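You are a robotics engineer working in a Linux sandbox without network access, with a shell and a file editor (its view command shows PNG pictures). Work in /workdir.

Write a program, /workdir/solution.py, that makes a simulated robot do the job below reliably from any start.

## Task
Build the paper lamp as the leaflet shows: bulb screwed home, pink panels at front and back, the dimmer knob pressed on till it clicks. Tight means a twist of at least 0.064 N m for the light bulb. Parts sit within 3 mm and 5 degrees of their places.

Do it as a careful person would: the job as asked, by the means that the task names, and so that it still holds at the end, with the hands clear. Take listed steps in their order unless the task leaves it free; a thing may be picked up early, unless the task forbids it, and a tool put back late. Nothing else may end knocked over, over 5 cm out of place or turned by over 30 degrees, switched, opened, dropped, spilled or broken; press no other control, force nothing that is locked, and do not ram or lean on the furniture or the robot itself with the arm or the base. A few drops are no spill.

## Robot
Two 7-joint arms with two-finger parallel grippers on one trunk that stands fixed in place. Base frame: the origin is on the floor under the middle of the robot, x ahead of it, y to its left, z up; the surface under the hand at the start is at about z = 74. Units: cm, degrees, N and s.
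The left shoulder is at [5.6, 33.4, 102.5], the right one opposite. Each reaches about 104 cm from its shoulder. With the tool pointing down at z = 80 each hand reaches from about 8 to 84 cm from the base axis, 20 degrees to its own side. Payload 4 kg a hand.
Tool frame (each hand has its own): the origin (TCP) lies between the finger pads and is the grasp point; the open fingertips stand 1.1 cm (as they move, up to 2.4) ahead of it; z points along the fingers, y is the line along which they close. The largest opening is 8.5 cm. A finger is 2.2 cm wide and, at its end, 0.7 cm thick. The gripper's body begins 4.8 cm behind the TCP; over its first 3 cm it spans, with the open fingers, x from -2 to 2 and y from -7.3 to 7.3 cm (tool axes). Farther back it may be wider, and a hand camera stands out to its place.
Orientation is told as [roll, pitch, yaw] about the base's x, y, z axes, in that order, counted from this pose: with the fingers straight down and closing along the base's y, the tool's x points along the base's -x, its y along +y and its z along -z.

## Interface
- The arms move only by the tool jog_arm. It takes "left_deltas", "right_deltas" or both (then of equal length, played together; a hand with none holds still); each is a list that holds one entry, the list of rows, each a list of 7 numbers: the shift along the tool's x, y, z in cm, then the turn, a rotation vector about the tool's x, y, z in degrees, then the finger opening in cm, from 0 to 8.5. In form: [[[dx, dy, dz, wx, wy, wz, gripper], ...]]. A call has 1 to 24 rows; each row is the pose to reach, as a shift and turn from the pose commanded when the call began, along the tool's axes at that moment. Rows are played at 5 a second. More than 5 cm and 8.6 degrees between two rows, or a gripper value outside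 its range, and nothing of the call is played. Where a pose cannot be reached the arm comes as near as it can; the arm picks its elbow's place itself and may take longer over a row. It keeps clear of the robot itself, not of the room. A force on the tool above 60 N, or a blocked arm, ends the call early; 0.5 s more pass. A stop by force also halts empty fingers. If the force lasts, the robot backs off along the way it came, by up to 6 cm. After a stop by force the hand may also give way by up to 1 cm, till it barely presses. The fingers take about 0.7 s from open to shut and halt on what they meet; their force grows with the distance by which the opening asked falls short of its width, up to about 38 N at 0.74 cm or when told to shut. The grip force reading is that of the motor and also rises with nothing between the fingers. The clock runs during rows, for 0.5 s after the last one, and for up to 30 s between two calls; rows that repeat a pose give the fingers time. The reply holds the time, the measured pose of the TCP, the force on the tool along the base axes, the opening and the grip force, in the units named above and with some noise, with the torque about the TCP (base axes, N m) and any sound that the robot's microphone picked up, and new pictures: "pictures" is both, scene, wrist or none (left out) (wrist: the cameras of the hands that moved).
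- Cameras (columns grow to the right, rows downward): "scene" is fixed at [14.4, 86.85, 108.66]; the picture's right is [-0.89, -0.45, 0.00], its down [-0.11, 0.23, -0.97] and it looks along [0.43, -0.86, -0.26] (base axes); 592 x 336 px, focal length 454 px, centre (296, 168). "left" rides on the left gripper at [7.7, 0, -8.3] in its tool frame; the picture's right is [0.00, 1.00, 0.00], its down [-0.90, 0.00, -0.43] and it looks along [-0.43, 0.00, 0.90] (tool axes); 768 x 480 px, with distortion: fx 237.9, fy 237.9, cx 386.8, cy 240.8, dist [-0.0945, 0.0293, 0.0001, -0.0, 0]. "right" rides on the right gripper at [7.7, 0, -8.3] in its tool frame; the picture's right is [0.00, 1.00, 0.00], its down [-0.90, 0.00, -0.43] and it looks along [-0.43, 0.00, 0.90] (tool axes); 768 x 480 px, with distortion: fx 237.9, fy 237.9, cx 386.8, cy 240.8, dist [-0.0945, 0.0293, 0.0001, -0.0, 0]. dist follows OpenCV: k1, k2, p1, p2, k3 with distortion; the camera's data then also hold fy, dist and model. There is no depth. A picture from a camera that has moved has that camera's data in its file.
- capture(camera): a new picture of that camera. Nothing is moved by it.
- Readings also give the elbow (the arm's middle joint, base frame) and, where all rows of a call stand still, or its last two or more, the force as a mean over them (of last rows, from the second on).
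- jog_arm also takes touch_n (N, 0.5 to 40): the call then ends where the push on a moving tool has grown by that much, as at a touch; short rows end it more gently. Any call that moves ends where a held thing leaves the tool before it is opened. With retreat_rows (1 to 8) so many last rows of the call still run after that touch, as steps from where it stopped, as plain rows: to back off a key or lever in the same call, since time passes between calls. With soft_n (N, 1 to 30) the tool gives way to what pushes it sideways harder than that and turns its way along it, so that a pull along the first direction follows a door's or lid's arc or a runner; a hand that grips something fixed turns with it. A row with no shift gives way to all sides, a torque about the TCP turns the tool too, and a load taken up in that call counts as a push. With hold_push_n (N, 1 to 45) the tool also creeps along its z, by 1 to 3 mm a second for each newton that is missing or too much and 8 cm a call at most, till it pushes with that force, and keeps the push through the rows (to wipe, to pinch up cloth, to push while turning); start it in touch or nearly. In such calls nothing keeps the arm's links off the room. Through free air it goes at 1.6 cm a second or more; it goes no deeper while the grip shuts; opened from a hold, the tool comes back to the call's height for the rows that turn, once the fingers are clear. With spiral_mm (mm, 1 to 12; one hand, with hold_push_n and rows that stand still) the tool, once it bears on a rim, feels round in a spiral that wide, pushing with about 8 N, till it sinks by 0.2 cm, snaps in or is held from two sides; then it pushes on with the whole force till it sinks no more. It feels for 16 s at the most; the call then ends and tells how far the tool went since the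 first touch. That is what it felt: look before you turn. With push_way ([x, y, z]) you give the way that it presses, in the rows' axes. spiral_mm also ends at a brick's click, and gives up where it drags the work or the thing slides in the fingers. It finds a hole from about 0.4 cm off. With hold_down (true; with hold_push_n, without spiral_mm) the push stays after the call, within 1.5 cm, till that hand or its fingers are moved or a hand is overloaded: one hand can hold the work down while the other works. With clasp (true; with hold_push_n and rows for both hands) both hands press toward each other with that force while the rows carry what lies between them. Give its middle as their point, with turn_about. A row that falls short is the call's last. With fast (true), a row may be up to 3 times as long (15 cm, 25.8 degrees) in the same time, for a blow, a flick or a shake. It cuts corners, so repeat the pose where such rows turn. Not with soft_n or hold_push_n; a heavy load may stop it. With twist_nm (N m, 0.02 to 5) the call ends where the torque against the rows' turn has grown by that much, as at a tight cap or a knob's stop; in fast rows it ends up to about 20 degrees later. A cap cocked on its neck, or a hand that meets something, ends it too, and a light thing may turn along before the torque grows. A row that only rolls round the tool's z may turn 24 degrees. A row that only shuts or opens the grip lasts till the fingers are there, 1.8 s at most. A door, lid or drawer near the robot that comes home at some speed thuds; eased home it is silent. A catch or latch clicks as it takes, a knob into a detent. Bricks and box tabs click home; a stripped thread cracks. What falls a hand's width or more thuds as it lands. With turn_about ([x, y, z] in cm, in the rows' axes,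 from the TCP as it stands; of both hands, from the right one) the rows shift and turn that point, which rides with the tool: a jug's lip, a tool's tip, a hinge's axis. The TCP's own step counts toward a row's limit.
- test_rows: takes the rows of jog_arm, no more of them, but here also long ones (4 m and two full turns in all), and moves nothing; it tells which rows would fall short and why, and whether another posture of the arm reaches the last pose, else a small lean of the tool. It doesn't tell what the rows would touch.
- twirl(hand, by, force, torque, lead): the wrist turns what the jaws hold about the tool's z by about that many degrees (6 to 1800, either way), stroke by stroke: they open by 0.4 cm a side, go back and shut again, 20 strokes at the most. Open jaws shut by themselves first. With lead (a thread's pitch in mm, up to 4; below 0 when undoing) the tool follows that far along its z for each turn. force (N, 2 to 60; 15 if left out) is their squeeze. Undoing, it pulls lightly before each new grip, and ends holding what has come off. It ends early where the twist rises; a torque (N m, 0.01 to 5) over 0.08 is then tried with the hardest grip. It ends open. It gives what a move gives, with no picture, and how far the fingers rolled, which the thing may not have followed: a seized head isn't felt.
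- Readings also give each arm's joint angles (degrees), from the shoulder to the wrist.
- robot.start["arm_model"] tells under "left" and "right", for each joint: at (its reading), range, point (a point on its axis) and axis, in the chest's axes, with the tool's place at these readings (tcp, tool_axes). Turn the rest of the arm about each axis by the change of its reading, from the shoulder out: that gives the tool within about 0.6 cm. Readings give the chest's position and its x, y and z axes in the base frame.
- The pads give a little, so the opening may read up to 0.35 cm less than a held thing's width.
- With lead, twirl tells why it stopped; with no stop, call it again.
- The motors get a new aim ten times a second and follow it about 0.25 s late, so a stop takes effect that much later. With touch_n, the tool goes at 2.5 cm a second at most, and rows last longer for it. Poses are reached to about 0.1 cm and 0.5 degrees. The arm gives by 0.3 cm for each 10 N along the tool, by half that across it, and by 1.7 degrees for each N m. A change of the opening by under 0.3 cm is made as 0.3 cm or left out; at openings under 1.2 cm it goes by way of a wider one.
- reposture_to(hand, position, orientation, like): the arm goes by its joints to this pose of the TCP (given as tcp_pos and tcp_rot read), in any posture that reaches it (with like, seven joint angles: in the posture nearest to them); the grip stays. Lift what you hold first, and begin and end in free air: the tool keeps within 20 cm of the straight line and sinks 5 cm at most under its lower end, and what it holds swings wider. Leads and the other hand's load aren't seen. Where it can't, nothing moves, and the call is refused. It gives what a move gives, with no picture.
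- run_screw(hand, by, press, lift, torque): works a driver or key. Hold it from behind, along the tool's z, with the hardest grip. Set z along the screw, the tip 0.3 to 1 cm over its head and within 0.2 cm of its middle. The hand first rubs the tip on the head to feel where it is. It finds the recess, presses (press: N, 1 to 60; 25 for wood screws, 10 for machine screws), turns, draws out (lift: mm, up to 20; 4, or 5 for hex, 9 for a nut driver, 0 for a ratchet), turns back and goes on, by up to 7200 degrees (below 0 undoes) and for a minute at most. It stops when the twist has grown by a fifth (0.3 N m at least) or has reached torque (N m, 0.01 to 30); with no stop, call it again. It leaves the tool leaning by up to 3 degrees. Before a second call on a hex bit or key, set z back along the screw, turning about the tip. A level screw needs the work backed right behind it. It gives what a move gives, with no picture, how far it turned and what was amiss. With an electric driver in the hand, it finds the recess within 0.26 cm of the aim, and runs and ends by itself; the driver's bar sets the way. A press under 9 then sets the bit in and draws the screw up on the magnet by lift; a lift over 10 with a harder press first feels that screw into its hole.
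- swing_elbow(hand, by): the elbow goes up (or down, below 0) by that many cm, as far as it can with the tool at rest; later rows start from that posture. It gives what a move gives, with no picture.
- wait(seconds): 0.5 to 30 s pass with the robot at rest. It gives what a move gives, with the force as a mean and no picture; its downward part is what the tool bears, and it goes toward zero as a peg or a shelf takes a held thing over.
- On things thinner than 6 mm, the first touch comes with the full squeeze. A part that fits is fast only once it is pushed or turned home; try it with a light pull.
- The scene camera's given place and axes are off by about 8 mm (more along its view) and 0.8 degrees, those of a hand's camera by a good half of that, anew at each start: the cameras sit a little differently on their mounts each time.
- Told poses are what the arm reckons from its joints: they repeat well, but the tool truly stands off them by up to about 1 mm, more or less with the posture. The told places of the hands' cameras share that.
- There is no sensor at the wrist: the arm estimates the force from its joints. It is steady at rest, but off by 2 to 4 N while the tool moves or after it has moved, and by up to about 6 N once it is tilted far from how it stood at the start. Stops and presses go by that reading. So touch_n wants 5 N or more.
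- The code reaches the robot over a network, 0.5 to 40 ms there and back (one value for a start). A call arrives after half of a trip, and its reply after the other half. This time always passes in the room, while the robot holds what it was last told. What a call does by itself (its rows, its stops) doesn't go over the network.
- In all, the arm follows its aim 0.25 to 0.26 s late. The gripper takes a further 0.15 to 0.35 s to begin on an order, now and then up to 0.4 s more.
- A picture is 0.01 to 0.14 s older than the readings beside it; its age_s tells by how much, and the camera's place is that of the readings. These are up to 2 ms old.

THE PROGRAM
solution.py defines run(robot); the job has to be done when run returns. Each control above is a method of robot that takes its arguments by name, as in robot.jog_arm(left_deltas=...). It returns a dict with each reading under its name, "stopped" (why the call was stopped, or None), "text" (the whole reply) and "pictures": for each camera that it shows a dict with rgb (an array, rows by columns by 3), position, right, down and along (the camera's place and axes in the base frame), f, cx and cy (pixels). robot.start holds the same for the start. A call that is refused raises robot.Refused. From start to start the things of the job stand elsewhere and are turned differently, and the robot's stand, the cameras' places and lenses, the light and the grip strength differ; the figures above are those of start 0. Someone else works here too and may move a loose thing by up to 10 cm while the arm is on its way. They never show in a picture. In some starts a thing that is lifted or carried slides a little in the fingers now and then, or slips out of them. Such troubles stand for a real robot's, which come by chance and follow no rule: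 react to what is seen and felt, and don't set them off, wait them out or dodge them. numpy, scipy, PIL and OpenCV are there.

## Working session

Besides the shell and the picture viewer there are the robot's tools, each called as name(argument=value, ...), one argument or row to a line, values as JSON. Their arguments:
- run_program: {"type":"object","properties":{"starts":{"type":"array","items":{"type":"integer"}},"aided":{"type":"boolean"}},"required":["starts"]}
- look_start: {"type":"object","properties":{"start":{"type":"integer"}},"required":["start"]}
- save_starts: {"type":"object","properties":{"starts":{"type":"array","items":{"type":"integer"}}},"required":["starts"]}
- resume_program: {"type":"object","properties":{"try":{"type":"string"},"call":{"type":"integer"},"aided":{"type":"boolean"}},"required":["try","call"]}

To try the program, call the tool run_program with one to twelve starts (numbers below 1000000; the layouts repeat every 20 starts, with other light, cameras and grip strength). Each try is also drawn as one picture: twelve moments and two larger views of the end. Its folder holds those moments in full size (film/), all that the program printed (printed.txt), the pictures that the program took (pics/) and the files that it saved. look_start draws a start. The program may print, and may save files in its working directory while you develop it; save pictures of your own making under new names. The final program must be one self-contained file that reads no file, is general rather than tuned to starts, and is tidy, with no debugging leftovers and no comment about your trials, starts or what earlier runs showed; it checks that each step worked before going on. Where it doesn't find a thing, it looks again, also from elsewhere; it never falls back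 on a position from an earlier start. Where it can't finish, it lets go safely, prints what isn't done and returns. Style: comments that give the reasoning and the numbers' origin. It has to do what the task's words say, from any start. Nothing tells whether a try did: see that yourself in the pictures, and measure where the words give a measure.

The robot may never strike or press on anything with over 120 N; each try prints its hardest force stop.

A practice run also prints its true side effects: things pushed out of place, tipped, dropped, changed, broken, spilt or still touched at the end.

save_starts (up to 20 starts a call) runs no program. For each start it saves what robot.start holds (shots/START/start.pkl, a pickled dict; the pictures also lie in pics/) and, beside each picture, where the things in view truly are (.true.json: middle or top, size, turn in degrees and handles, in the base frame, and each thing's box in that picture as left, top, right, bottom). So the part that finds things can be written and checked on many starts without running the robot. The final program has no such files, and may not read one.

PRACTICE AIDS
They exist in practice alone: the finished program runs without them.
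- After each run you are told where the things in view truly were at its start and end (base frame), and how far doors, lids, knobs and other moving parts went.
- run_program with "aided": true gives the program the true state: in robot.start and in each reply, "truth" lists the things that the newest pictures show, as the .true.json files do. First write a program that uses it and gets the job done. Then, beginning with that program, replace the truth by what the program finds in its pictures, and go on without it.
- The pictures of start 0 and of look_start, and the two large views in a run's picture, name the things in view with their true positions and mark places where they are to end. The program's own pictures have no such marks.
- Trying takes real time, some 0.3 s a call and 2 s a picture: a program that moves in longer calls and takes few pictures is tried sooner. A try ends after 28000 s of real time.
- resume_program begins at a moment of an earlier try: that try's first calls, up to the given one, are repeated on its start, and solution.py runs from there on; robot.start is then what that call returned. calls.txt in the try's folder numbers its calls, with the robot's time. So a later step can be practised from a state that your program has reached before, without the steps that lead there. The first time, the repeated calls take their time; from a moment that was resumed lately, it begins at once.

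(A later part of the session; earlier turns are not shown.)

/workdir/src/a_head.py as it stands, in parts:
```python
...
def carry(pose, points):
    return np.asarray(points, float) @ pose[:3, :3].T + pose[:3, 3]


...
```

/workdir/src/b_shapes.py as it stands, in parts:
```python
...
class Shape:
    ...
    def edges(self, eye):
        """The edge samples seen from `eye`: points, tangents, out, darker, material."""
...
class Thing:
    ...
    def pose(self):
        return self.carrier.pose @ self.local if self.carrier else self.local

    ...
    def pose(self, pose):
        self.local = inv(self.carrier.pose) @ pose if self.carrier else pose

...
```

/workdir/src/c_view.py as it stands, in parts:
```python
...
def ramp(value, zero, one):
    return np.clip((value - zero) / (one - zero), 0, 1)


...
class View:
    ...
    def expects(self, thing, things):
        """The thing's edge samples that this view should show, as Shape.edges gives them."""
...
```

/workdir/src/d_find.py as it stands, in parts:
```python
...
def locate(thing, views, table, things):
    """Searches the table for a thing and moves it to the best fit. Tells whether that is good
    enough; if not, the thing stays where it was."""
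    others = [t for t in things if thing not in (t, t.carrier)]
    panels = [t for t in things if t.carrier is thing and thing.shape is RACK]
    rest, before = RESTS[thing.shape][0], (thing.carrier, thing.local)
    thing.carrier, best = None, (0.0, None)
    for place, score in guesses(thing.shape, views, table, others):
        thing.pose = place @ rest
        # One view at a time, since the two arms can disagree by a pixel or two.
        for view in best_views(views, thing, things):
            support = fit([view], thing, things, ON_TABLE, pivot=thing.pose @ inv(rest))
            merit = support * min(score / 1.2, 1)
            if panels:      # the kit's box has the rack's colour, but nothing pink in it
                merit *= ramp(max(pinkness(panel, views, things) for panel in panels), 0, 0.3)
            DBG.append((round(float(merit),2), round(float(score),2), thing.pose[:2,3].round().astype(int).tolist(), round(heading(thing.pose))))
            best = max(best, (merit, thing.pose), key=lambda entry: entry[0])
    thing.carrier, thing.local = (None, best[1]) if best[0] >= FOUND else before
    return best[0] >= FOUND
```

```bash
cd /workdir; grep -h -i "twist at\|strokes" runs/00[78]*/printed.txt | cut -c1-700 | head -4; python3 - <<'EOF'
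s=open('src/d_find.py').read()
s=s.replace('''            merit = support * min(score / 1.2, 1)
''','''            whole = thing.shape.edges(carry(inv(thing.pose), view.pose[:3, 3]))[0]
            in_sight = len(view.expects(thing, things)[0]) / max(len(whole), 1)
            merit = support * min(score / 1.2, 1) * ramp(in_sight, 0.2, 0.55)
''')
open('src/d_find.py','w').write(s)
EOF
python3 dev/t6.py "[0,1,11,13,4,8]" | grep  "bulb\|NOT\|rack\|leaf" | cut -c1-170
```

```text
twirl [57.93 -4.99 82.6 ] [ 0.8 -0.3 -0.4] q [   7   58  -45   71 -140  -66  -54] g 5.04 0.1 F [ 0.1 -1.1  0.6] T [ 0.15  0.03 -0.03] None ['fingers rolled: 360.0', 'strokes: 4']
twirl [57.95 -5.05 82.39] [ 1.   0.1 -0.4] q [   7   58  -46   71 -139  -66  -54] g 5.04 0.1 F [-0.6 -0.2  0.4] T [ 0.07 -0.07  0.05] None ['fingers rolled: 360.0', 'strokes: 4']
twirl [57.83 -5.08 82.23] [ 0.7 -0.8 59.8] q [   3   63  -58   71 -129  -72    0] g 5.04 0.1 F [-1.6 -1.   0.5] T [ 0.21 -0.16 -0.13] the twist at the wrist rose to the torque asked for ['fingers rolled: 346.0', 'strokes: 5', 'stopped: the twist at the wrist rose to the torque asked for']
  leaflet  err None [(0.75,1.03,[81,0],-5),(0.74,1.03,[81,0],-5),(0.63,0.89,[81,0],-5),(0.5,0.89,[81,-1],-5),(0.45,0.89,[81,5],-5)]
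  rack     err None [(0.95,1.16,[64,-37],82),(0.94,1.16,[64,-37],82),(0.43,0.77,[64,-39],82),(0.4,0.77,[64,-39],82),(0.37,0.86,[64,-34],82)]
  bulb     err [ 0.17 -0.13] [(1.0,1.38,[58,12],44),(0.94,1.38,[58,12],44),(0.54,0.95,[58,12],25),(0.47,0.94,[58,12],75),(0.44,0.95,[58,12],13)]
  leaflet  err None [(0.85,1.13,[70,8],5),(0.84,1.13,[70,8],5),(0.49,0.86,[70,5],5),(0.48,0.87,[70,10],5),(0.44,0.86,[70,6],5)]
  rack     err None [(0.99,1.23,[58,-29],98),(0.97,1.23,[58,-29],98),(0.54,0.93,[58,-27],97),(0.51,0.95,[59,-31],97),(0.47,0.95,[59,-32],98)]
  bulb     err [0.07 0.02] [(0.95,1.4,[46,18],87),(0.94,1.4,[46,18],87),(0.71,0.93,[46,18],83),(0.53,0.9,[70,27],81),(0.47,0.93,[46,18],57)]
  leaflet  err None [(0.69,1.07,[76,0],-5),(0.62,1.07,[76,0],-5),(0.41,0.84,[76,-2],-5),(0.41,0.74,[75,-4],-5),(0.37,0.84,[76,-2],-5)]
  rack     err [-0.01 -0.14] [(1.0,1.29,[62,-39],66),(0.99,1.29,[62,-38],66),(0.46,0.85,[61,-41],66),(0.4,0.93,[63,-36],66),(0.36,0.85,[61,-41],66)]
  bulb     err [9.1 1.1] [(0.62,0.86,[77,5],-82),(0.55,0.87,[78,19],73),(0.5,0.86,[77,5],-83),(0.44,0.9,[75,-19],-84),(0.38,0.87,[78,20],72)]
  leaflet  err [0.65 0.41] [(0.71,0.96,[68,-14],1),(0.7,0.96,[68,-15],1),(0.5,0.88,[68,-12],1),(0.48,0.87,[68,-19],1),(0.46,0.88,[68,-11],1)]
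  rack     err [-0.05  0.06] [(0.93,1.11,[54,-38],86),(0.92,1.11,[54,-38],86),(0.56,0.83,[53,-42],86),(0.4,0.83,[53,-42],86),(0.0,0.97,[84,30],3)]
  bulb     err [0.11 0.05] [(1.0,1.4,[61,-10],-49),(0.92,1.4,[61,-9],-46),(0.72,1.11,[82,6],-13),(0.64,1.01,[61,-9],-63),(0.56,1.0,[61,-9],169)]
  leaflet  err None [(0.79,0.98,[74,-17],-4),(0.58,0.98,[75,-17],-4),(0.57,0.92,[74,-18],-4),(0.49,0.73,[74,-17],-4),(0.48,0.87,[74,-16],-4)]
  rack     err [-0.06  0.09] [(0.94,1.16,[61,-33],98),(0.88,1.16,[61,-33],98),(0.44,0.88,[62,-36],98),(0.39,0.91,[61,-32],98),(0.38,0.88,[62,-37],98)]
  bulb     err [-0.13  0.22] [(0.96,1.15,[52,2],173),(0.88,1.15,[52,2],173),(0.72,0.87,[52,2],174),(0.66,0.87,[52,2],177),(0.36,0.87,[52,2],49)]
  leaflet  err [ 0.55 -0.2 ] [(0.64,0.93,[81,-16],1),(0.56,0.99,[81,-15],1),(0.54,0.93,[81,-15],1),(0.5,0.99,[81,-14],1),(0.44,0.83,[81,-20],1)]
  rack     err [ 0.01 -0.11] [(0.92,1.15,[66,-30],97),(0.92,1.15,[66,-30],97),(0.4,0.85,[66,-32],97),(0.32,0.85,[66,-33],97),(0.0,0.82,[89,40],93)]
  bulb     err [0.01 0.05] [(0.98,1.38,[71,3],-26),(0.83,1.01,[71,3],-25),(0.66,1.38,[71,3],-25),(0.56,1.1,[71,3],173),(0.55,1.01,[71,3],-12)]
  leaflet  err [ 0.49 -0.2 ] [(0.73,0.94,[75,-11],1),(0.71,0.97,[75,-11],1),(0.71,0.97,[75,-11],1),(0.71,0.87,[75,-11],1),(0.62,0.94,[76,-10],1)]
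  rack     err [ 0.01 -0.12] [(0.95,1.14,[62,-33],117),(0.94,1.14,[61,-33],117),(0.39,0.84,[61,-32],117),(0.35,1.03,[65,-39],117),(0.34,1.03,[64,-39],117)]
  bulb     err [ 0.15 -0.17] [(0.92,1.33,[53,7],-57),(0.81,1.33,[53,7],-56),(0.75,1.06,[53,7],-62),(0.72,1.06,[53,7],-56),(0.38,1.09,[52,8],124)]
  leaflet  err [ 0.38 -0.05] [(0.75,1.01,[70,-10],-6),(0.68,0.88,[70,-10],-6),(0.62,1.01,[70,-10],-5),(0.5,0.86,[70,-13],-6),(0.45,0.88,[70,-10],-6)]
  rack     err [0.   0.07] [(0.99,1.4,[56,-28],80),(0.97,1.4,[56,-28],80),(0.64,1.03,[57,-25],80),(0.61,1.0,[56,-30],80),(0.51,1.0,[56,-30],80)]
  bulb     err [ 0.28 -0.03] [(0.94,1.43,[62,0],-90),(0.87,1.43,[62,0],-92),(0.76,1.0,[62,0],-89),(0.68,0.97,[62,0],-98),(0.63,1.0,[62,0],-79)]
```

```bash
cd /workdir && ls -la . src dev runs && cat src/a_head.py src/b_shapes.py
```

```text
.:
total 84
drwxr-xr-x 10 agent agent  4096 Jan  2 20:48 .
drwxr-xr-x 22 root  root   4096 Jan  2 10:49 ..
drwxr-xr-x  2 agent agent  4096 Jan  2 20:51 __pycache__
drwxr-xr-x  2 agent agent  4096 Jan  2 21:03 dev
drwxr-xr-x  2 agent agent  4096 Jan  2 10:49 pics
drwxr-xr-x 19 agent agent  4096 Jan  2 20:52 runs
drwxr-xr-x 22 agent agent  4096 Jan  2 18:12 shots
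-rw-r--r--  1 agent agent 42919 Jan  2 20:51 solution.py
drwxr-xr-x  2 agent agent  4096 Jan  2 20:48 src
drwxr-xr-x  3 agent agent  4096 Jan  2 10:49 start0
drwxr-xr-x  2 agent agent  4096 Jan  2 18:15 tmp

dev:
total 124
drwxr-xr-x  2 agent agent 4096 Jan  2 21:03 .
drwxr-xr-x 10 agent agent 4096 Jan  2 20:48 ..
-rw-r--r--  1 agent agent 2617 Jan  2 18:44 base.py
-rw-r--r--  1 agent agent 2172 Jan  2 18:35 c1.py
-rw-r--r--  1 agent agent  293 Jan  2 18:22 cal0.pkl
-rw-r--r--  1 agent agent 3740 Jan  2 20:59 dbg.py
-rw-r--r--  1 agent agent 1031 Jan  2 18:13 ex1.py
-rw-r--r--  1 agent agent 2240 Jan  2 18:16 ex2.py
-rw-r--r--  1 agent agent 3065 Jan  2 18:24 ex3.py
-rw-r--r--  1 agent agent 1412 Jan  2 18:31 ex4.py
-rw-r--r--  1 agent agent  622 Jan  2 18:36 ex5.py
-rw-r--r--  1 agent agent  875 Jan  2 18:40 ex6.py
-rw-r--r--  1 agent agent  713 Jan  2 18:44 ex7.py
-rw-r--r--  1 agent agent 1224 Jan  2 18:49 ex8.py
-rw-r--r--  1 agent agent  706 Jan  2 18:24 k1.py
-rw-r--r--  1 agent agent  423 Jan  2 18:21 m1.py
-rw-r--r--  1 agent agent 1978 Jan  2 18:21 m2.py
-rw-r--r--  1 agent agent 1442 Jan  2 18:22 m3.py
-rw-r--r--  1 agent agent  674 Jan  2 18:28 m4.py
-rw-r--r--  1 agent agent 3356 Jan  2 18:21 meas.py
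-rwxr-xr-x  1 agent agent  119 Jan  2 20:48 mk.sh
-rw-r--r--  1 agent agent  352 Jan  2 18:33 mont.py
-rw-r--r--  1 agent agent  144 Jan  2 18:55 t1.py
-rw-r--r--  1 agent agent  214 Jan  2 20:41 t2.py
-rw-r--r--  1 agent agent 1557 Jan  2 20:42 t3.py
-rw-r--r--  1 agent agent  624 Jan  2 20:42 t4.py
-rw-r--r--  1 agent agent  406 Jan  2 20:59 t5.py
-rw-r--r--  1 agent agent 1628 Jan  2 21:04 t6.py
-rw-r--r--  1 agent agent 3823 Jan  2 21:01 t7.py
-rw-r--r--  1 agent agent  605 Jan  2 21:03 t8.py
-rw-r--r--  1 agent agent 2477 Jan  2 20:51 wrap.py

runs:
total 76
drwxr-xr-x 19 agent agent 4096 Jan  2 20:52 .
drwxr-xr-x 10 agent agent 4096 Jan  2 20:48 ..
drwxr-xr-x  4 agent agent 4096 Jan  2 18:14 002_start10
drwxr-xr-x  4 agent agent 4096 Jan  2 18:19 003_start0
drwxr-xr-x  4 agent agent 4096 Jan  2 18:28 004_start0
drwxr-xr-x  4 agent agent 4096 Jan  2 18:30 005_start0
drwxr-xr-x  4 agent agent 4096 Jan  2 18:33 006_start0
drwxr-xr-x  4 agent agent 4096 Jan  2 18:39 007_start0
drwxr-xr-x  4 agent agent 4096 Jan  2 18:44 008_start0
drwxr-xr-x  3 agent agent 4096 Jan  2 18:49 009_start0
drwxr-xr-x  4 agent agent 4096 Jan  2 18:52 010_start0
drwxr-xr-x  4 agent agent 4096 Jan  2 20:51 011_start0
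drwxr-xr-x  4 agent agent 4096 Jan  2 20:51 011_start8
drwxr-xr-x  4 agent agent 4096 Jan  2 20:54 012_start11
drwxr-xr-x  4 agent agent 4096 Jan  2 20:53 012_start13
drwxr-xr-x  4 agent agent 4096 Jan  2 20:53 012_start17
drwxr-xr-x  4 agent agent 4096 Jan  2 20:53 012_start19
drwxr-xr-x  4 agent agent 4096 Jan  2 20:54 012_start3
drwxr-xr-x  4 agent agent 4096 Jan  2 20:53 012_start6

src:
total 64
drwxr-xr-x  2 agent agent  4096 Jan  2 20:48 .
drwxr-xr-x 10 agent agent  4096 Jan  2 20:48 ..
-rw-r--r--  1 agent agent  2547 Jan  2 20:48 a_head.py
-rw-r--r--  1 agent agent 13048 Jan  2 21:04 b_shapes.py
-rw-r--r--  1 agent agent  9235 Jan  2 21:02 c_view.py
-rw-r--r--  1 agent agent  6077 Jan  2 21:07 d_find.py
-rw-r--r--  1 agent agent  9682 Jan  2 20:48 e_hand.py
-rw-r--r--  1 agent agent  2863 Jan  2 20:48 f_job.py
"""Builds the paper lamp in the leaflet's order: bulb, dimmer knob, four posts, two white
panels at the sides, two pink panels at front and back, top frame, lid.

The fits leave one or two millimetres, far less than the error of the cameras' mounts. So
both hand cameras are first calibrated on the plinth, and every part is set in by measuring
it and its seat in one and the same picture, where the remaining errors cancel. Parts are
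found by colour and footprint, then located by fitting the edges of a model to the picture.

Units are cm, degrees and N. A pose is a 4 x 4 matrix, in the base frame unless said otherwise.
"""
import itertools

import cv2
import numpy as np
from numpy.linalg import inv, norm
from scipy.ndimage import gaussian_filter1d
from scipy.spatial import ConvexHull
from scipy.spatial.distance import cdist
from scipy.spatial.transform import Rotation

TABLE_Z = 74.0          # from the task; the calibration on the plinth refines it
UP = np.array([0.0, 0.0, 1.0])


class Unfinished(Exception):
    """A step could not be done; the text says which and why."""


class Slipped(Exception):
    """The part has left the fingers."""


# ---------------------------------------------------------------------------------- poses

def shift(x=0.0, y=0.0, z=0.0):
    pose = np.eye(4)
    pose[:3, 3] = x, y, z
    return pose


def turn(x=0.0, y=0.0, z=0.0):
    """A turn by the rotation vector (x, y, z)."""
    pose = np.eye(4)
    pose[:3, :3] = cv2.Rodrigues(np.radians([x, y, z]).astype(float))[0]
    return pose


def to_pose(six):
    return shift(*six[:3]) @ turn(*six[3:6])


def to_six(pose):
    return np.r_[pose[:3, 3], Rotation.from_matrix(pose[:3, :3]).as_rotvec(degrees=True)]


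def tool_pose(position, roll=0.0, pitch=0.0, yaw=0.0):
    """The tool's pose in the robot's own terms: all angles zero is fingers down."""
    return shift(*position) @ turn(z=yaw) @ turn(y=pitch) @ turn(x=roll) @ turn(y=180)


def carry(pose, points):
    return np.asarray(points, float) @ pose[:3, :3].T + pose[:3, 3]


def heading(pose):
    return np.degrees(np.arctan2(pose[1, 0], pose[0, 0]))


def lean(pose):
    return np.degrees(np.arccos(np.clip(pose[2, 2], -1, 1)))


def angle_between(one, two):
    """The angle of the turn that leads from one pose to the other."""
    return np.degrees(np.arccos(np.clip((np.sum(one[:3, :3] * two[:3, :3]) - 1) / 2, -1, 1)))


def raised(pose, height):
    return shift(z=height) @ pose


def unit(vectors):
    return vectors / (norm(vectors, axis=-1, keepdims=True) + 1e-12)


# --------------------------------------------------------------------------------- shapes

class Solid:
    """A convex body: its planes for casting rays, and samples along its edges."""

    def __init__(self, corners, spacing=0.5):
        hull = ConvexHull(corners)
        self.corners = hull.points[hull.vertices]
        self.low, self.high = hull.min_bound, hull.max_bound
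        self.planes = np.unique(hull.equations.round(6), axis=0)
        face, slot = np.divmod(np.arange(3 * len(hull.simplices)), 3)
        other = hull.neighbors[face, slot]
        one, two = hull.equations[face, :3], hull.equations[other, :3]
        real = (face < other) & ((one * two).sum(1) < 0.9999)
        start = hull.points[hull.simplices[face, (slot + 1) % 3]][real]
        run = hull.points[hull.simplices[face, (slot + 2) % 3]][real] - start
        count = np.maximum(1, np.round(norm(run, axis=1) / spacing)).astype(int)
        edge = np.repeat(np.arange(len(count)), count)
        share = (np.arange(len(edge)) - (np.cumsum(count) - count)[edge] + 0.5) / count[edge]
        self.points = start[edge] + run[edge] * share[:, None]
        self.tangents = unit(run)[edge]
        self.normals = one[real][edge], two[real][edge]

    def blocks(self, eye, points, reach=1.0):
        """Which rays from the eye meet the body within `reach` times the way to the points."""
        rate = (points - eye) @ self.planes[:, :3].T
        with np.errstate(divide="ignore", invalid="ignore"):
            when = -(self.planes[:, :3] @ eye + self.planes[:, 3]) / rate
        enter = np.where(rate < 0, when, 0.0).max(1, initial=0.0)
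        return enter < np.where(rate >= 0, when, reach).min(1, initial=reach)

    def gap(self, points):
        """The points' distance from the body's bounding box; below zero inside it."""
        beyond = np.maximum(self.low - points, points - self.high)
        return norm(np.maximum(beyond, 0), axis=-1) + np.minimum(beyond.max(-1), 0)


def box(xs, ys, zs):
    return Solid(list(itertools.product(xs, ys, zs)))


def square_stack(profile):
    """A body of square section; the profile lists (height, half width)."""
    return Solid([(a * h, b * h, z) for z, h in profile for a in (-1, 1) for b in (-1, 1)])


def lathe(profile, x=0.0, sides=28):
    """A body of revolution; the profile lists (height, radius)."""
    angles = np.arange(sides) * 2 * np.pi / sides
    return Solid([(x + r * np.cos(a), r * np.sin(a), z) for z, r in profile for a in angles], 0.3)


def line_mark(start, end, out, facing, darker=True, material="dark", spacing=0.5, margin=0.2):
    """Samples of an edge that shows within a face. `out` points from the material across the
    edge, where it may be known to get darker. Ends are left out, since blur rounds corners."""
    start, end = np.array(start, float), np.array(end, float)
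    length = norm(end - start)
    places = np.linspace(margin, length - margin, max(2, int(length / spacing))) / length
    return [(start + (end - start) * t, unit(end - start), out, facing, darker, material)
            for t in places]


def rectangle_mark(x, y, z, half_x, half_y, hole, material, darker=True, shortest=0.0):
    """The rim of a hole or dark patch in a level face, or else the outline of that face."""
    marks = []
    for a, b in ((1, 0), (0, 1), (-1, 0), (0, -1)):
        middle = np.array([x + a * half_x, y + b * half_y, z])
        half = np.array([b * half_x, a * half_y, 0.0])
        if norm(half) > shortest:
            out = np.array([a, b, 0.0]) * (-1 if hole else 1)
            marks += line_mark(middle - half, middle + half, out, UP, hole and darker, material,
                               0.3 if norm(half) < 1 else 0.7, 0.3)
    return marks


def circle_mark(z, radius, hole, material, darker=True):
    angles = np.arange(20) * np.pi / 10
    spokes = np.c_[np.cos(angles), np.sin(angles), 0 * angles]
    return [(radius * s + z * UP, np.cross(UP, s), -s if hole else s, UP, darker, material)
            for s in spokes]


class Shape:
    """What a thing looks like: solids and marks on their faces. The first solids are matched
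    by their outline too, as many as `outlined` names materials for."""

    def __init__(self, solids, marks=(), outlined=()):
        self.solids, self.outlined = solids, outlined
        self.marks = [np.array(column) for column in zip(*marks)]
        self.corners = np.vstack([solid.corners for solid in solids])
        self.middle = (self.corners.min(0) + self.corners.max(0)) / 2
        self.radius = norm(self.corners - self.middle, axis=1).max()

    def blocks(self, eye, points, reach=1.0):
        return np.any([solid.blocks(eye, points, reach) for solid in self.solids], axis=0)

    def gap(self, points):
        return np.min([solid.gap(points) for solid in self.solids], axis=0)

    def edges(self, eye):
        """The edge samples seen from `eye`: points, tangents, out, darker, material."""
        groups = []
        for solid, material in zip(self.solids, self.outlined):
            one, two = solid.normals
            sight = unit(eye - solid.points)
            rim = (one * sight).sum(1) * (two * sight).sum(1) < 0
            points, out = solid.points[rim], unit(one + two)[rim]
            free = ~self.blocks(eye, points + 0.04 * out)
            groups.append((points[free], solid.tangents[rim][free], out[free],
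                           np.zeros(free.sum(), bool), np.full(free.sum(), material)))
        if self.marks:
            points, tangents, out, facing, darker, material = self.marks
            free = (facing * unit(eye - points)).sum(1) > 0.2
            free &= ~self.blocks(eye, points + 0.03 * facing)
            groups.append([column[free] for column in (points, tangents, out, darker, material)])
        return [np.concatenate(column) for column in zip(*groups)]


# The kit's sizes were measured in calibrated close-ups of its parts.
CORNERS = ((1, -1), (1, 1), (-1, -1), (-1, 1))      # back before front, right before left
POST_PITCH = 5.2        # the posts stand this far from the socket, along both axes
POST_BODY, TENON = 14.0, 1.6
PLINTH_THICK, SOCKET_TOP, SHAFT_X, SHAFT_TOP = 2.6, 1.8, -9.2, 1.4
PANEL_HALF, PANEL_HIGH = 4.65, 13.9
FRAME_THICK, LID_LIP, KNOB_HIGH = 1.2, 0.6, 1.7
GLOBE, BULB_TIP = 1.75, 4.65    # the globe's radius; from its middle to the end of the cap
HOLDER_THICK, RACK_THICK, RACK_DEPTH = 2.2, 2.6, 2.0
HOLDER_SLOTS = (5.1, -0.1, -5.3, -10.5)
BULB_SLOT = 10.7
RACK_SLOTS = (-7.2, -2.4, 2.4, 7.2)
WRIST = 30.95           # from the TCP back to the wrist's middle, by the robot's arm model


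def corner_holes(z, half):
    return [mark for a, b in CORNERS for mark in
            rectangle_mark(a * POST_PITCH, b * POST_PITCH, z, half, half, True, "dark")]


def groove_marks():
    """The lips of the 0.55 cm groove in each face of a post."""
    marks = []
    for a, b in ((1, 0), (0, 1), (-1, 0), (0, -1)):
        facing, across = np.array([a, b, 0.0]), np.array([-b, a, 0.0])
        for side in (-1, 1):
            foot = facing + side * 0.275 * across
            marks += line_mark(foot, foot + POST_BODY * UP, -side * across, facing, spacing=1.0)
    return marks


def lid_slots():
    """The two rings of dark slots on the lid."""
    return [mark for distance, half in ((2.16, 1.6), (3.17, 2.6))
            for a, b in ((1, 0), (0, 1), (-1, 0), (0, -1))
            for mark in rectangle_mark(a * distance, b * distance, 0.4, 0.15 if a else half,
                                       0.15 if b else half, True, "light", shortest=0.5)]


# Origins: plinth, the socket's axis on the top face, x to the back; post, its lower shoulder;
# panel, the middle of its lower edge; frame and knob, the underside; lid, the underside of its
# plate; bulb, the globe's middle, z away from the cap; holder and rack, the top face;
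# leaflet, the middle of its foot.
PLINTH = Shape([box((-11.5, 7.5), (-7.5, 7.5), (-PLINTH_THICK, 0)),
                lathe([(0, 1.4), (SOCKET_TOP, 1.4)], sides=12),
                lathe([(0, 0.3), (SHAFT_TOP, 0.3)], SHAFT_X, 6)],
               rectangle_mark(-2, 0, 0, 9.5, 7.5, False, "dark") + corner_holes(0, 0.5)
               + circle_mark(SOCKET_TOP, 1.4, False, "white")
               + circle_mark(SOCKET_TOP, 0.85, True, "white"))
POST = Shape([square_stack([(0, 1), (POST_BODY, 1)]),
              square_stack([(-TENON, 0.3), (0.25 - TENON, 0.45),
                            (POST_BODY + TENON - 0.25, 0.45), (POST_BODY + TENON, 0.3)])],
             groove_marks(), ("dark", "dark"))
PANEL = Shape([box((-PANEL_HALF, PANEL_HALF), (-0.2, 0.2), (0, PANEL_HIGH))], (), ("light",))
FRAME = Shape([box(*pair, (0, FRAME_THICK)) for rail in ((4, 6.6), (-6.6, -4))
               for pair in ((rail, (-6.6, 6.6)), ((-6.6, 6.6), rail))],
              rectangle_mark(0, 0, FRAME_THICK, 6.6, 6.6, False, "dark")
              + rectangle_mark(0, 0, FRAME_THICK, 4, 4, True, "dark", darker=False)
              + corner_holes(FRAME_THICK, 0.55))
LID = Shape([square_stack([(0, 4.5), (0.4, 4.5)]), square_stack([(-LID_LIP, 3.9), (0, 3.9)]),
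             lathe([(0.4, 0.8), (1.9, 1.15), (2.7, 1.15)], sides=10)],
            rectangle_mark(0, 0, 0.4, 4.5, 4.5, False, "light") + lid_slots())
BULB = Shape([lathe([(GLOBE * np.sin(a), GLOBE * np.cos(a))
                     for a in np.radians(np.arange(85, -20, -10))] + [(-3.15, 0.8)]),
              lathe([(-3.15, 0.7), (0.2 - BULB_TIP, 0.7), (-BULB_TIP, 0.5)], sides=16)],
             (), ("white",))     # the chrome cap mirrors its background
KNOB = Shape([lathe([(0, 1.28), (1.55, 1.28), (KNOB_HIGH, 1.15)])], (), ("brass",))
HOLDER = Shape([box((-13, 13), (-3.5, 3.5), (-HOLDER_THICK, 0))],
               rectangle_mark(BULB_SLOT, 0, 0, 0.85, 0.85, True, "light"), ("light",))
RACK = Shape([box((-10, 10), (-5.6, 5.6), (-RACK_THICK, 0))], (), ("light",))
LEAFLET = Shape([box((0, 7), (-21, 21), (0, 29.7))],
                line_mark((0, -21, 0), (0, 21, 0), -UP, (-1, 0, 0), False, "white", 1.0)
                + [mark for y in (-21, 21) for mark in
                   line_mark((0, y, 0), (0, y, 5), (0, y / 21, 0), (-1, 0, 0), False, "white")])


class Thing:
    """A shape somewhere. It goes along with its carrier: a holder, a hand or the plinth."""

    def __init__(self, name, shape, local=None, carrier=None):
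        self.name, self.shape, self.local, self.carrier = name, shape, local, carrier

    @property
    def pose(self):
        return self.carrier.pose @ self.local if self.carrier else self.local

    @pose.setter
    def pose(self, pose):
        self.local = inv(self.carrier.pose) @ pose if self.carrier else pose

    def pass_to(self, carrier):
        pose = self.pose
        self.carrier = carrier
        self.pose = pose


def fingertip(opening):
    """How far the fingertips stand ahead of the TCP: they swing on links 5.7 cm long, from
    the task's 1.1 cm when open to 2.4 cm."""
    return np.sqrt(5.7 ** 2 - (opening / 2 - 0.55) ** 2) - 3.27


def hand_shape(opening):
    """The gripper, slightly generous, as it hides things from the cameras."""
    tip, inner = fingertip(opening), opening / 2
    solids = [box((-2.1, 2.1), (-3.8, 3.8), (-8.5, -5.2)),
              lathe([(-7.9, 3.9), (-WRIST, 4.7)], sides=10)]
    for side in (-1, 1):
        links = ((1.15, [(inner - 0.02, tip + 0.1), (inner + 0.85, tip + 0.1),
                         (inner + 1.6, tip - 1.9), (inner + 1.6, tip - 4), (inner - 0.02, tip - 4)]),
                 (2.1, [(inner, tip - 4.3), (inner + 0.7, tip - 3.7), (inner + 1.6, tip - 4.3),
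                        (2.2, -8.6), (0.4, -8.6)]),
                 (1.4, [(inner + 0.7, tip - 3.0), (inner + 3.1, tip - 4.4), (inner + 3.3, tip - 5.6),
                        (inner / 3 + 6.0, -9.5), (3, -10), (inner + 0.7, tip - 5)]))
        solids += [Solid([(x, side * y, z) for y, z in section for x in (-half, half)], 9.0)
                   for half, section in links]
    return Shape(solids)


def hand_balls(opening):
    """The hand as balls (x, y, z, radius) for keeping clear: the fingers' pads and links, the
    body and wrist, the camera on the +x side and a cable plug opposite."""
    tip, inner = fingertip(opening), opening / 2
    finger = [(0.7, inner + 0.4, tip - back, 0.4) for back in (0.4, 1.1, 1.8, 2.6, 3.4)]
    finger += [(0.8, inner + out, tip - back, 0.55)
               for out, back in ((0.95, 2.4), (1.05, 3.4), (1.8, 4.4), (2.55, 5.1))]
    finger += [(1.4, inner + 0.8, tip - 4.5, 0.6), (1.4, inner / 2 + 1.1, tip / 2 - 6.1, 0.7),
               (0.6, inner * 0.7 + 3.6, tip / 2 - 6.9, 0.9), (0.6, inner / 3 + 4.8, -8.7, 0.9)]
    body = [(0, -1.7, -6.9, 2.1), (0, 1.7, -6.9, 2.1), (0, 0, -11, 4.2), (-4.3, 0, -9.7, 1.8),
            (7.3, 0, -9.6, 2.3), (4.5, 0, -11.5, 2.2), (5.6, -1.5, -15.5, 3), (5.6, 1.5, -15.5, 3)]
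    body += [(0, 0, -back, 5) for back in np.linspace(15, WRIST, 5)]
    return np.array(body + [(a * x, b * y, z, r) for x, y, z, r in finger
                            for a in (-1, 1) for b in (-1, 1)])
```

```bash
cd /workdir && cat src/c_view.py src/d_find.py
```

```text
# --------------------------------------------------------------------------------- seeing

def ramp(value, zero, one):
    return np.clip((value - zero) / (one - zero), 0, 1)


def sample(image, pixels):
    """The image's values at a table of places (rows x columns x 2)."""
    return cv2.remap(image, pixels.astype(np.float32), None, cv2.INTER_LINEAR,
                     borderMode=cv2.BORDER_REPLICATE)


def materials(rgb):
    """How much each pixel looks like each material, from 0 to 1.

    Colours are taken as log ratios to the green table in the same picture, which removes the
    camera's cast and exposure. As (redder, bluer, brighter) the kit's materials lie at: dark
    wood (0.5, -0.1, -0.6), light wood (0.38, -0.16, 0.2), white (0.24, 0.14, 0.5), brass
    (0.5, -1.0, -0.3), pink (0.64, 0.22, -0.1), and the black gripper at (0.24, 0.12, -1.1).
    """
    logs = np.log(cv2.GaussianBlur(rgb, (0, 0), 0.8) + 4)
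    logs[..., 0] -= logs[..., 1]
    logs[..., 2] -= logs[..., 1]
    table = (logs[..., 0] < -0.1) & (logs[..., 2] < 0) & (logs[..., 1] > 4)
    usual = (-0.23, 4.85, -0.19)
    logs -= np.median(logs[table], axis=0) if table.sum() > 2000 else usual
    red, bright, blue = np.moveaxis(logs.astype(np.float32), -1, 0)
    wood = ramp(red, 0.24, 0.33) * ramp(blue, -0.7, -0.5)
    return {"table": ramp(red, 0.18, 0.1) * ramp(blue, -0.45, -0.3),
            "dark": wood * ramp(bright - 2.5 * (red - 0.4) - 2 * np.maximum(blue, 0), -0.15, -0.4),
            "light": wood * ramp(bright - 2.5 * (red - 0.4), -0.55, -0.3) * ramp(blue, 0.02, -0.06),
            "white": ramp(red, 0.08, 0.16) * ramp(red, 0.4, 0.32) * ramp(blue, -0.08, 0.0)
            * ramp(bright, -0.5, -0.1),
            "brass": ramp(red, 0.1, 0.25) * ramp(blue, -0.4, -0.6),
            "pink": ramp(red, 0.45, 0.55) * ramp(blue, 0.0, 0.1) * ramp(bright, -0.9, -0.6)}


class View:
    """One picture of a hand's camera, with the tool's pose and the hands that show in it."""

    def __init__(self, picture, tool, mount, hands):
        self.lens = picture["f"], picture["cx"], picture["cy"], picture["dist"]
        self.tool, self.pose, self.hands = tool, tool @ mount, hands
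        self.rgb = picture["rgb"].astype(np.float32)
        self.looks = materials(self.rgb)

    def pixels(self, points):
        """Projects points that are given in the camera's frame."""
        f, cx, cy, (k1, k2, p1, p2, k3) = self.lens
        depth = np.maximum(points[..., 2], 0.01)
        x, y = points[..., 0] / depth, points[..., 1] / depth
        r = x * x + y * y
        scale = 1 + r * (k1 + r * (k2 + r * k3))
        return np.stack([f * (x * scale + 2 * p1 * x * y + p2 * (r + 2 * x * x)) + cx,
                         f * (y * scale + p1 * (r + 2 * y * y) + 2 * p2 * x * y) + cy], -1)

    def shows(self, points, things=()):
        """Which points lie in the picture and are hidden by neither a hand nor the things."""
        u, v = self.pixels(carry(inv(self.pose), points)).T
        seen = (np.minimum(u, v) > 5) & (u < self.rgb.shape[1] - 6) & (v < self.rgb.shape[0] - 6)
        for thing in (*self.hands, *things):
            back = inv(thing.pose)
            eye, targets = carry(back, self.pose[:3, 3]), carry(back, points[seen])
            to_middle = thing.shape.middle - eye
            near = norm(np.cross(unit(targets - eye), to_middle), axis=1) < thing.shape.radius
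            if near.any():
                seen[np.flatnonzero(seen)[near]] = ~thing.shape.blocks(eye, targets[near])
        return seen

    def share(self, material, points, things):
        """The share of the visible points that show the material, and how many are visible."""
        points = points[self.shows(points, things)]
        if not len(points):
            return 0.0, 0
        pixels = self.pixels(carry(inv(self.pose), points))
        return sample(self.looks[material], pixels[None]).mean(), len(points)

    def expects(self, thing, things):
        """The thing's edge samples that this view should show, as Shape.edges gives them."""
        pose = thing.pose
        edges = thing.shape.edges(carry(inv(pose), self.pose[:3, 3]))
        points, tangents, out = edges[:3]
        seen = self.shows(carry(pose, points + 0.06 * out), [t for t in things if t is not thing])
        sight = unit(carry(inv(pose), self.pose[:3, 3]) - points)
        seen &= norm(np.cross(sight, tangents), axis=1) > 0.15      # not seen end on
        return [column[seen] for column in edges]

    def match(self, thing, reach, things):
        """Looks for the thing's edges within `reach` pixels of where they should be. Gives the
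        model's points, the pixels found, the edges' normals in the picture, which of them are
        clear edges of the right material, and how many samples were looked for."""
        points, tangents, out, darker, material = self.expects(thing, things)
        placed = inv(self.pose) @ thing.pose
        pixels = self.pixels(carry(placed, points))
        if not len(points):
            return points, pixels, pixels, darker, 0
        along = unit(self.pixels(carry(placed, points + 0.01 * tangents)) - pixels)
        across = along[:, ::-1] * (-1, 1)
        outward = self.pixels(carry(placed, points + 0.01 * out)) - pixels
        across *= np.where((across * outward).sum(1) < 0, -1, 1)[:, None]

        steps = np.arange(-reach - 3, reach + 3.1, 0.5)
        lines = pixels[:, None] + steps[None, :, None] * across[:, None]
        colour = sum(sample(self.rgb, lines + k * along[:, None]) for k in (-1, 0, 1)) / 3
        slope = 2 * gaussian_filter1d(colour, 1.3, axis=1, order=1)
        strength = norm(slope, axis=2)
        like = np.zeros_like(strength)
        for name in set(material):
            like[material == name] = sample(self.looks[name], lines[material == name])
        inner, outer = np.roll(like, 4, 1), np.roll(like, -4, 1)
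        # The right edge is a near, strong one that has the part's material on its inner side.
        worth = np.sqrt(strength) * (0.2 + inner) * (1.3 - 0.7 * outer)
        worth *= np.exp(-0.5 * (steps / reach) ** 2) * (np.abs(steps) <= reach)
        worth *= (strength > np.roll(strength, 1, 1)) & (strength >= np.roll(strength, -1, 1))
        worth *= (strength > 2.5) & (~darker[:, None] | (slope.sum(2) < 0))
        rows, best = np.arange(len(points)), np.maximum(worth.argmax(1), 1)
        before, peak, after = (strength[rows, best + k] for k in (-1, 0, 1))
        offset = steps[best] + 0.25 * (before - after) / np.minimum(before - 2 * peak + after, -1e-6)
        good = worth[rows, best] > 0
        # Grain makes faint edges everywhere; they help a fit along but prove nothing.
        telling = (inner[rows, best] > 0.2) & ((peak > 7) | (outer[rows, best] < 0.2))
        return (points[good], (pixels + offset[:, None] * across)[good], across[good],
                telling[good], len(points))


def align(pairs, place, spread, reaches, things):
    """Fits unknowns so that the edges of things fall on those in the pictures.

    `pairs` lists (view, thing); place(x) puts views and things where the unknowns say; `spread`
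    is how far each unknown is expected to lie from zero. Returns the support: the share of the
    expected edges that were found, in the right colour, within a pixel of the fit.
    """
    x, spread = np.zeros(len(spread)), np.maximum(spread, 1e-4)

    def misses(guess, found):
        place(guess)
        return np.concatenate([
            ((view.pixels(carry(inv(view.pose) @ thing.pose, points)) - pixels) * across).sum(1)
            for (view, thing), (points, pixels, across, *_) in zip(pairs, found)])

    for reach in reaches:
        place(x)
        found = [view.match(thing, reach, things) for view, thing in pairs]
        miss = misses(x, found)
        slopes = np.stack([misses(x + step, found) - miss for step in 1e-3 * np.eye(len(x))], 1) / 1e-3
        step = np.zeros(len(x))
        for scale in np.geomspace(reach, max(0.4, reach / 5), 8):
            # Cauchy weights that narrow step by step, so that foreign edges lose their pull.
            weights = 2 / (1 + ((miss + slopes @ step) / scale) ** 2) / max(1, reach / 3)
            normal = slopes.T @ (slopes * weights[:, None]) + np.diag(spread ** -2.0)
            step = -np.linalg.solve(normal, slopes.T @ (weights * miss) + x / spread ** 2)
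        x = x + step
    hits = (np.abs(misses(x, found)) < 1) & np.concatenate([entry[3] for entry in found])
    return hits.sum() / max(sum(entry[4] for entry in found), 15)


def fit(views, thing, things, spread, reaches=(8, 4, 2, 2), pivot=None):
    """Moves a thing to where the views show it, and returns the support. `spread` is along and
    about the axes of `pivot`, which is the thing's own pose unless given. The posts hide much
    of their holder, but stand true in it, so their edges count as its own."""
    group = [thing] + [t for t in things if t.carrier is thing and thing.shape is HOLDER]
    pivot = thing.pose if pivot is None else pivot
    rest = inv(pivot) @ thing.pose

    def place(six):
        thing.pose = pivot @ to_pose(six) @ rest

    return align(list(itertools.product(views, group)), place, spread, reaches, things)


# -------------------------------------------------------------------------------- finding

CELL = 0.4                                  # the maps' grid: the knob is six cells wide
WORK_AREA = ((20, 86), (-58, 58))           # what the arms reach of the table
ON_TABLE = (1.0, 1.0, 0.05, 0.1, 0.1, 6.0)  # how far a thing that rests flat may be off a guess
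FOUND = 0.55    # the support of a true fit is 0.8 to 1; that of a false one stays under 0.55

# How each loose thing rests on the table: its pose there, the height at which it shows its
# footprint, the turns that make a difference, and its colour. The bulb lies on globe and cap.
RESTS = {PLINTH: (shift(z=PLINTH_THICK), PLINTH_THICK, range(0, 360, 6), "dark"),
         LEAFLET: (turn(y=27), 0.0, range(-40, 41, 4), "white"),
         HOLDER: (shift(z=HOLDER_THICK), HOLDER_THICK, range(0, 360, 5), "light"),
         RACK: (shift(z=RACK_THICK), RACK_THICK, range(0, 180, 6), "light"),
         FRAME: (shift(), FRAME_THICK, range(0, 90, 6), "dark"),
         LID: (shift(z=LID_LIP), 1.0, range(0, 90, 8), "light"),
         BULB: (shift(z=GLOBE) @ turn(y=78), GLOBE, range(0, 360, 15), "white"),
         KNOB: (shift(), 1.2, range(1), "brass"),
         POST: (shift(-POST_BODY / 2, 0, 1) @ turn(y=90), 1.4, range(0, 180, 6), "dark")}


def evidence(views, colour, height, things):
    """A map of the plane at a height: 1 where it shows the colour, -1 where it is bare.

    A cell is bare if any view sees the table through it; a tall thing in front can hide the
    colour from some views, but one that sees it is enough."""
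    xs, ys = (np.arange(*span, CELL) for span in WORK_AREA)
    points = np.stack(np.meshgrid(xs, ys, [height]), -1)[:, :, 0]
    coloured, bare = np.zeros((2, *points.shape[:2]), np.float32)
    for view in views:
        pixels = view.pixels(carry(inv(view.pose), points))
        seen = view.shows(points.reshape(-1, 3), things).reshape(bare.shape)
        bare = np.maximum(bare, seen * sample(view.looks["table"], pixels))
        coloured = np.maximum(coloured, seen * sample(view.looks[colour], pixels))
    return coloured * (1 - bare) - bare


def guesses(shape, views, table, things, count=6):
    """The places on the table at which the shape's footprint, with a bare ring around it,
    matches the views best."""
    rest, height, angles, colour = RESTS[shape]
    seen = evidence(views, colour, table + height, things)
    half = int((norm(carry(rest, shape.corners)[:, :2], axis=1).max() + 2) / CELL)
    steps = np.arange(-half, half + 1) * CELL
    floor = np.stack(np.meshgrid(steps, steps, [-1.0]), -1).reshape(-1, 3)
    inside = shape.blocks(carry(inv(rest), 1e4 * UP), carry(inv(rest), floor))
    inside = inside.reshape(len(steps), -1).astype(np.float32)
    ring = cv2.dilate(inside, np.ones((7, 7))) - inside
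    kernel = inside / inside.sum() - 0.7 * ring / ring.sum()
    kernels = (cv2.warpAffine(kernel, cv2.getRotationMatrix2D((half, half), -angle, 1), kernel.shape)
               for angle in angles)
    scores = np.array([cv2.filter2D(seen, -1, turned, borderType=cv2.BORDER_REPLICATE)
                       for turned in kernels])
    for _ in range(count):
        index, row, column = np.unravel_index(scores.argmax(), scores.shape)
        if scores[index, row, column] < 0.45:       # a clear view scores 1.7
            return
        place = shift(WORK_AREA[0][0] + column * CELL, WORK_AREA[1][0] + row * CELL, table)
        yield place @ turn(z=angles[index]), scores[index, row, column]
        alike = np.abs((np.array(angles) - angles[index] + 180) % 360 - 180) < 40
        scores[alike, max(0, row - 6):row + 7, max(0, column - 6):column + 7] = 0


def best_views(views, thing, things):
    """The two views that show most of the thing's edges, and from near; the better one last."""
    def worth(view):
        return len(view.expects(thing, things)[0]) / norm(view.pose[:3, 3] - thing.pose[:3, 3])
    return sorted(views, key=worth)[-2:]


def pinkness(panel, views, things):
    """The share of pink in what the views show of a panel's paper."""
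    paper = carry(panel.pose, list(itertools.product((-3, -1, 1, 3), (0,), np.arange(3, 12.6))))
    others = [thing for thing in things if thing is not panel]
    pink = count = 0
    for view in views:
        if abs(unit(view.pose[:3, 3] - paper[0]) @ panel.pose[:3, 1]) > 0.2:    # not edge on
            share, seen = view.share("pink", paper, others)
            pink, count = pink + share * seen, count + seen
    return pink / max(count, 5)


def locate(thing, views, table, things):
    """Searches the table for a thing and moves it to the best fit. Tells whether that is good
    enough; if not, the thing stays where it was."""
    others = [t for t in things if thing not in (t, t.carrier)]
    panels = [t for t in things if t.carrier is thing and thing.shape is RACK]
    rest, before = RESTS[thing.shape][0], (thing.carrier, thing.local)
    thing.carrier, best = None, (0.0, None)
    for place, score in guesses(thing.shape, views, table, others):
        thing.pose = place @ rest
        # One view at a time, since the two arms can disagree by a pixel or two.
        for view in best_views(views, thing, things):
            support = fit([view], thing, things, ON_TABLE, pivot=thing.pose @ inv(rest))
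            whole = thing.shape.edges(carry(inv(thing.pose), view.pose[:3, 3]))[0]
            in_sight = len(view.expects(thing, things)[0]) / max(len(whole), 1)
            merit = support * min(score / 1.2, 1) * ramp(in_sight, 0.2, 0.55)
            if panels:      # the kit's box has the rack's colour, but nothing pink in it
                merit *= ramp(max(pinkness(panel, views, things) for panel in panels), 0, 0.3)
            DBG.append((round(float(merit),2), round(float(score),2), thing.pose[:2,3].round().astype(int).tolist(), round(heading(thing.pose))))
            best = max(best, (merit, thing.pose), key=lambda entry: entry[0])
    thing.carrier, thing.local = (None, best[1]) if best[0] >= FOUND else before
    return best[0] >= FOUND
```

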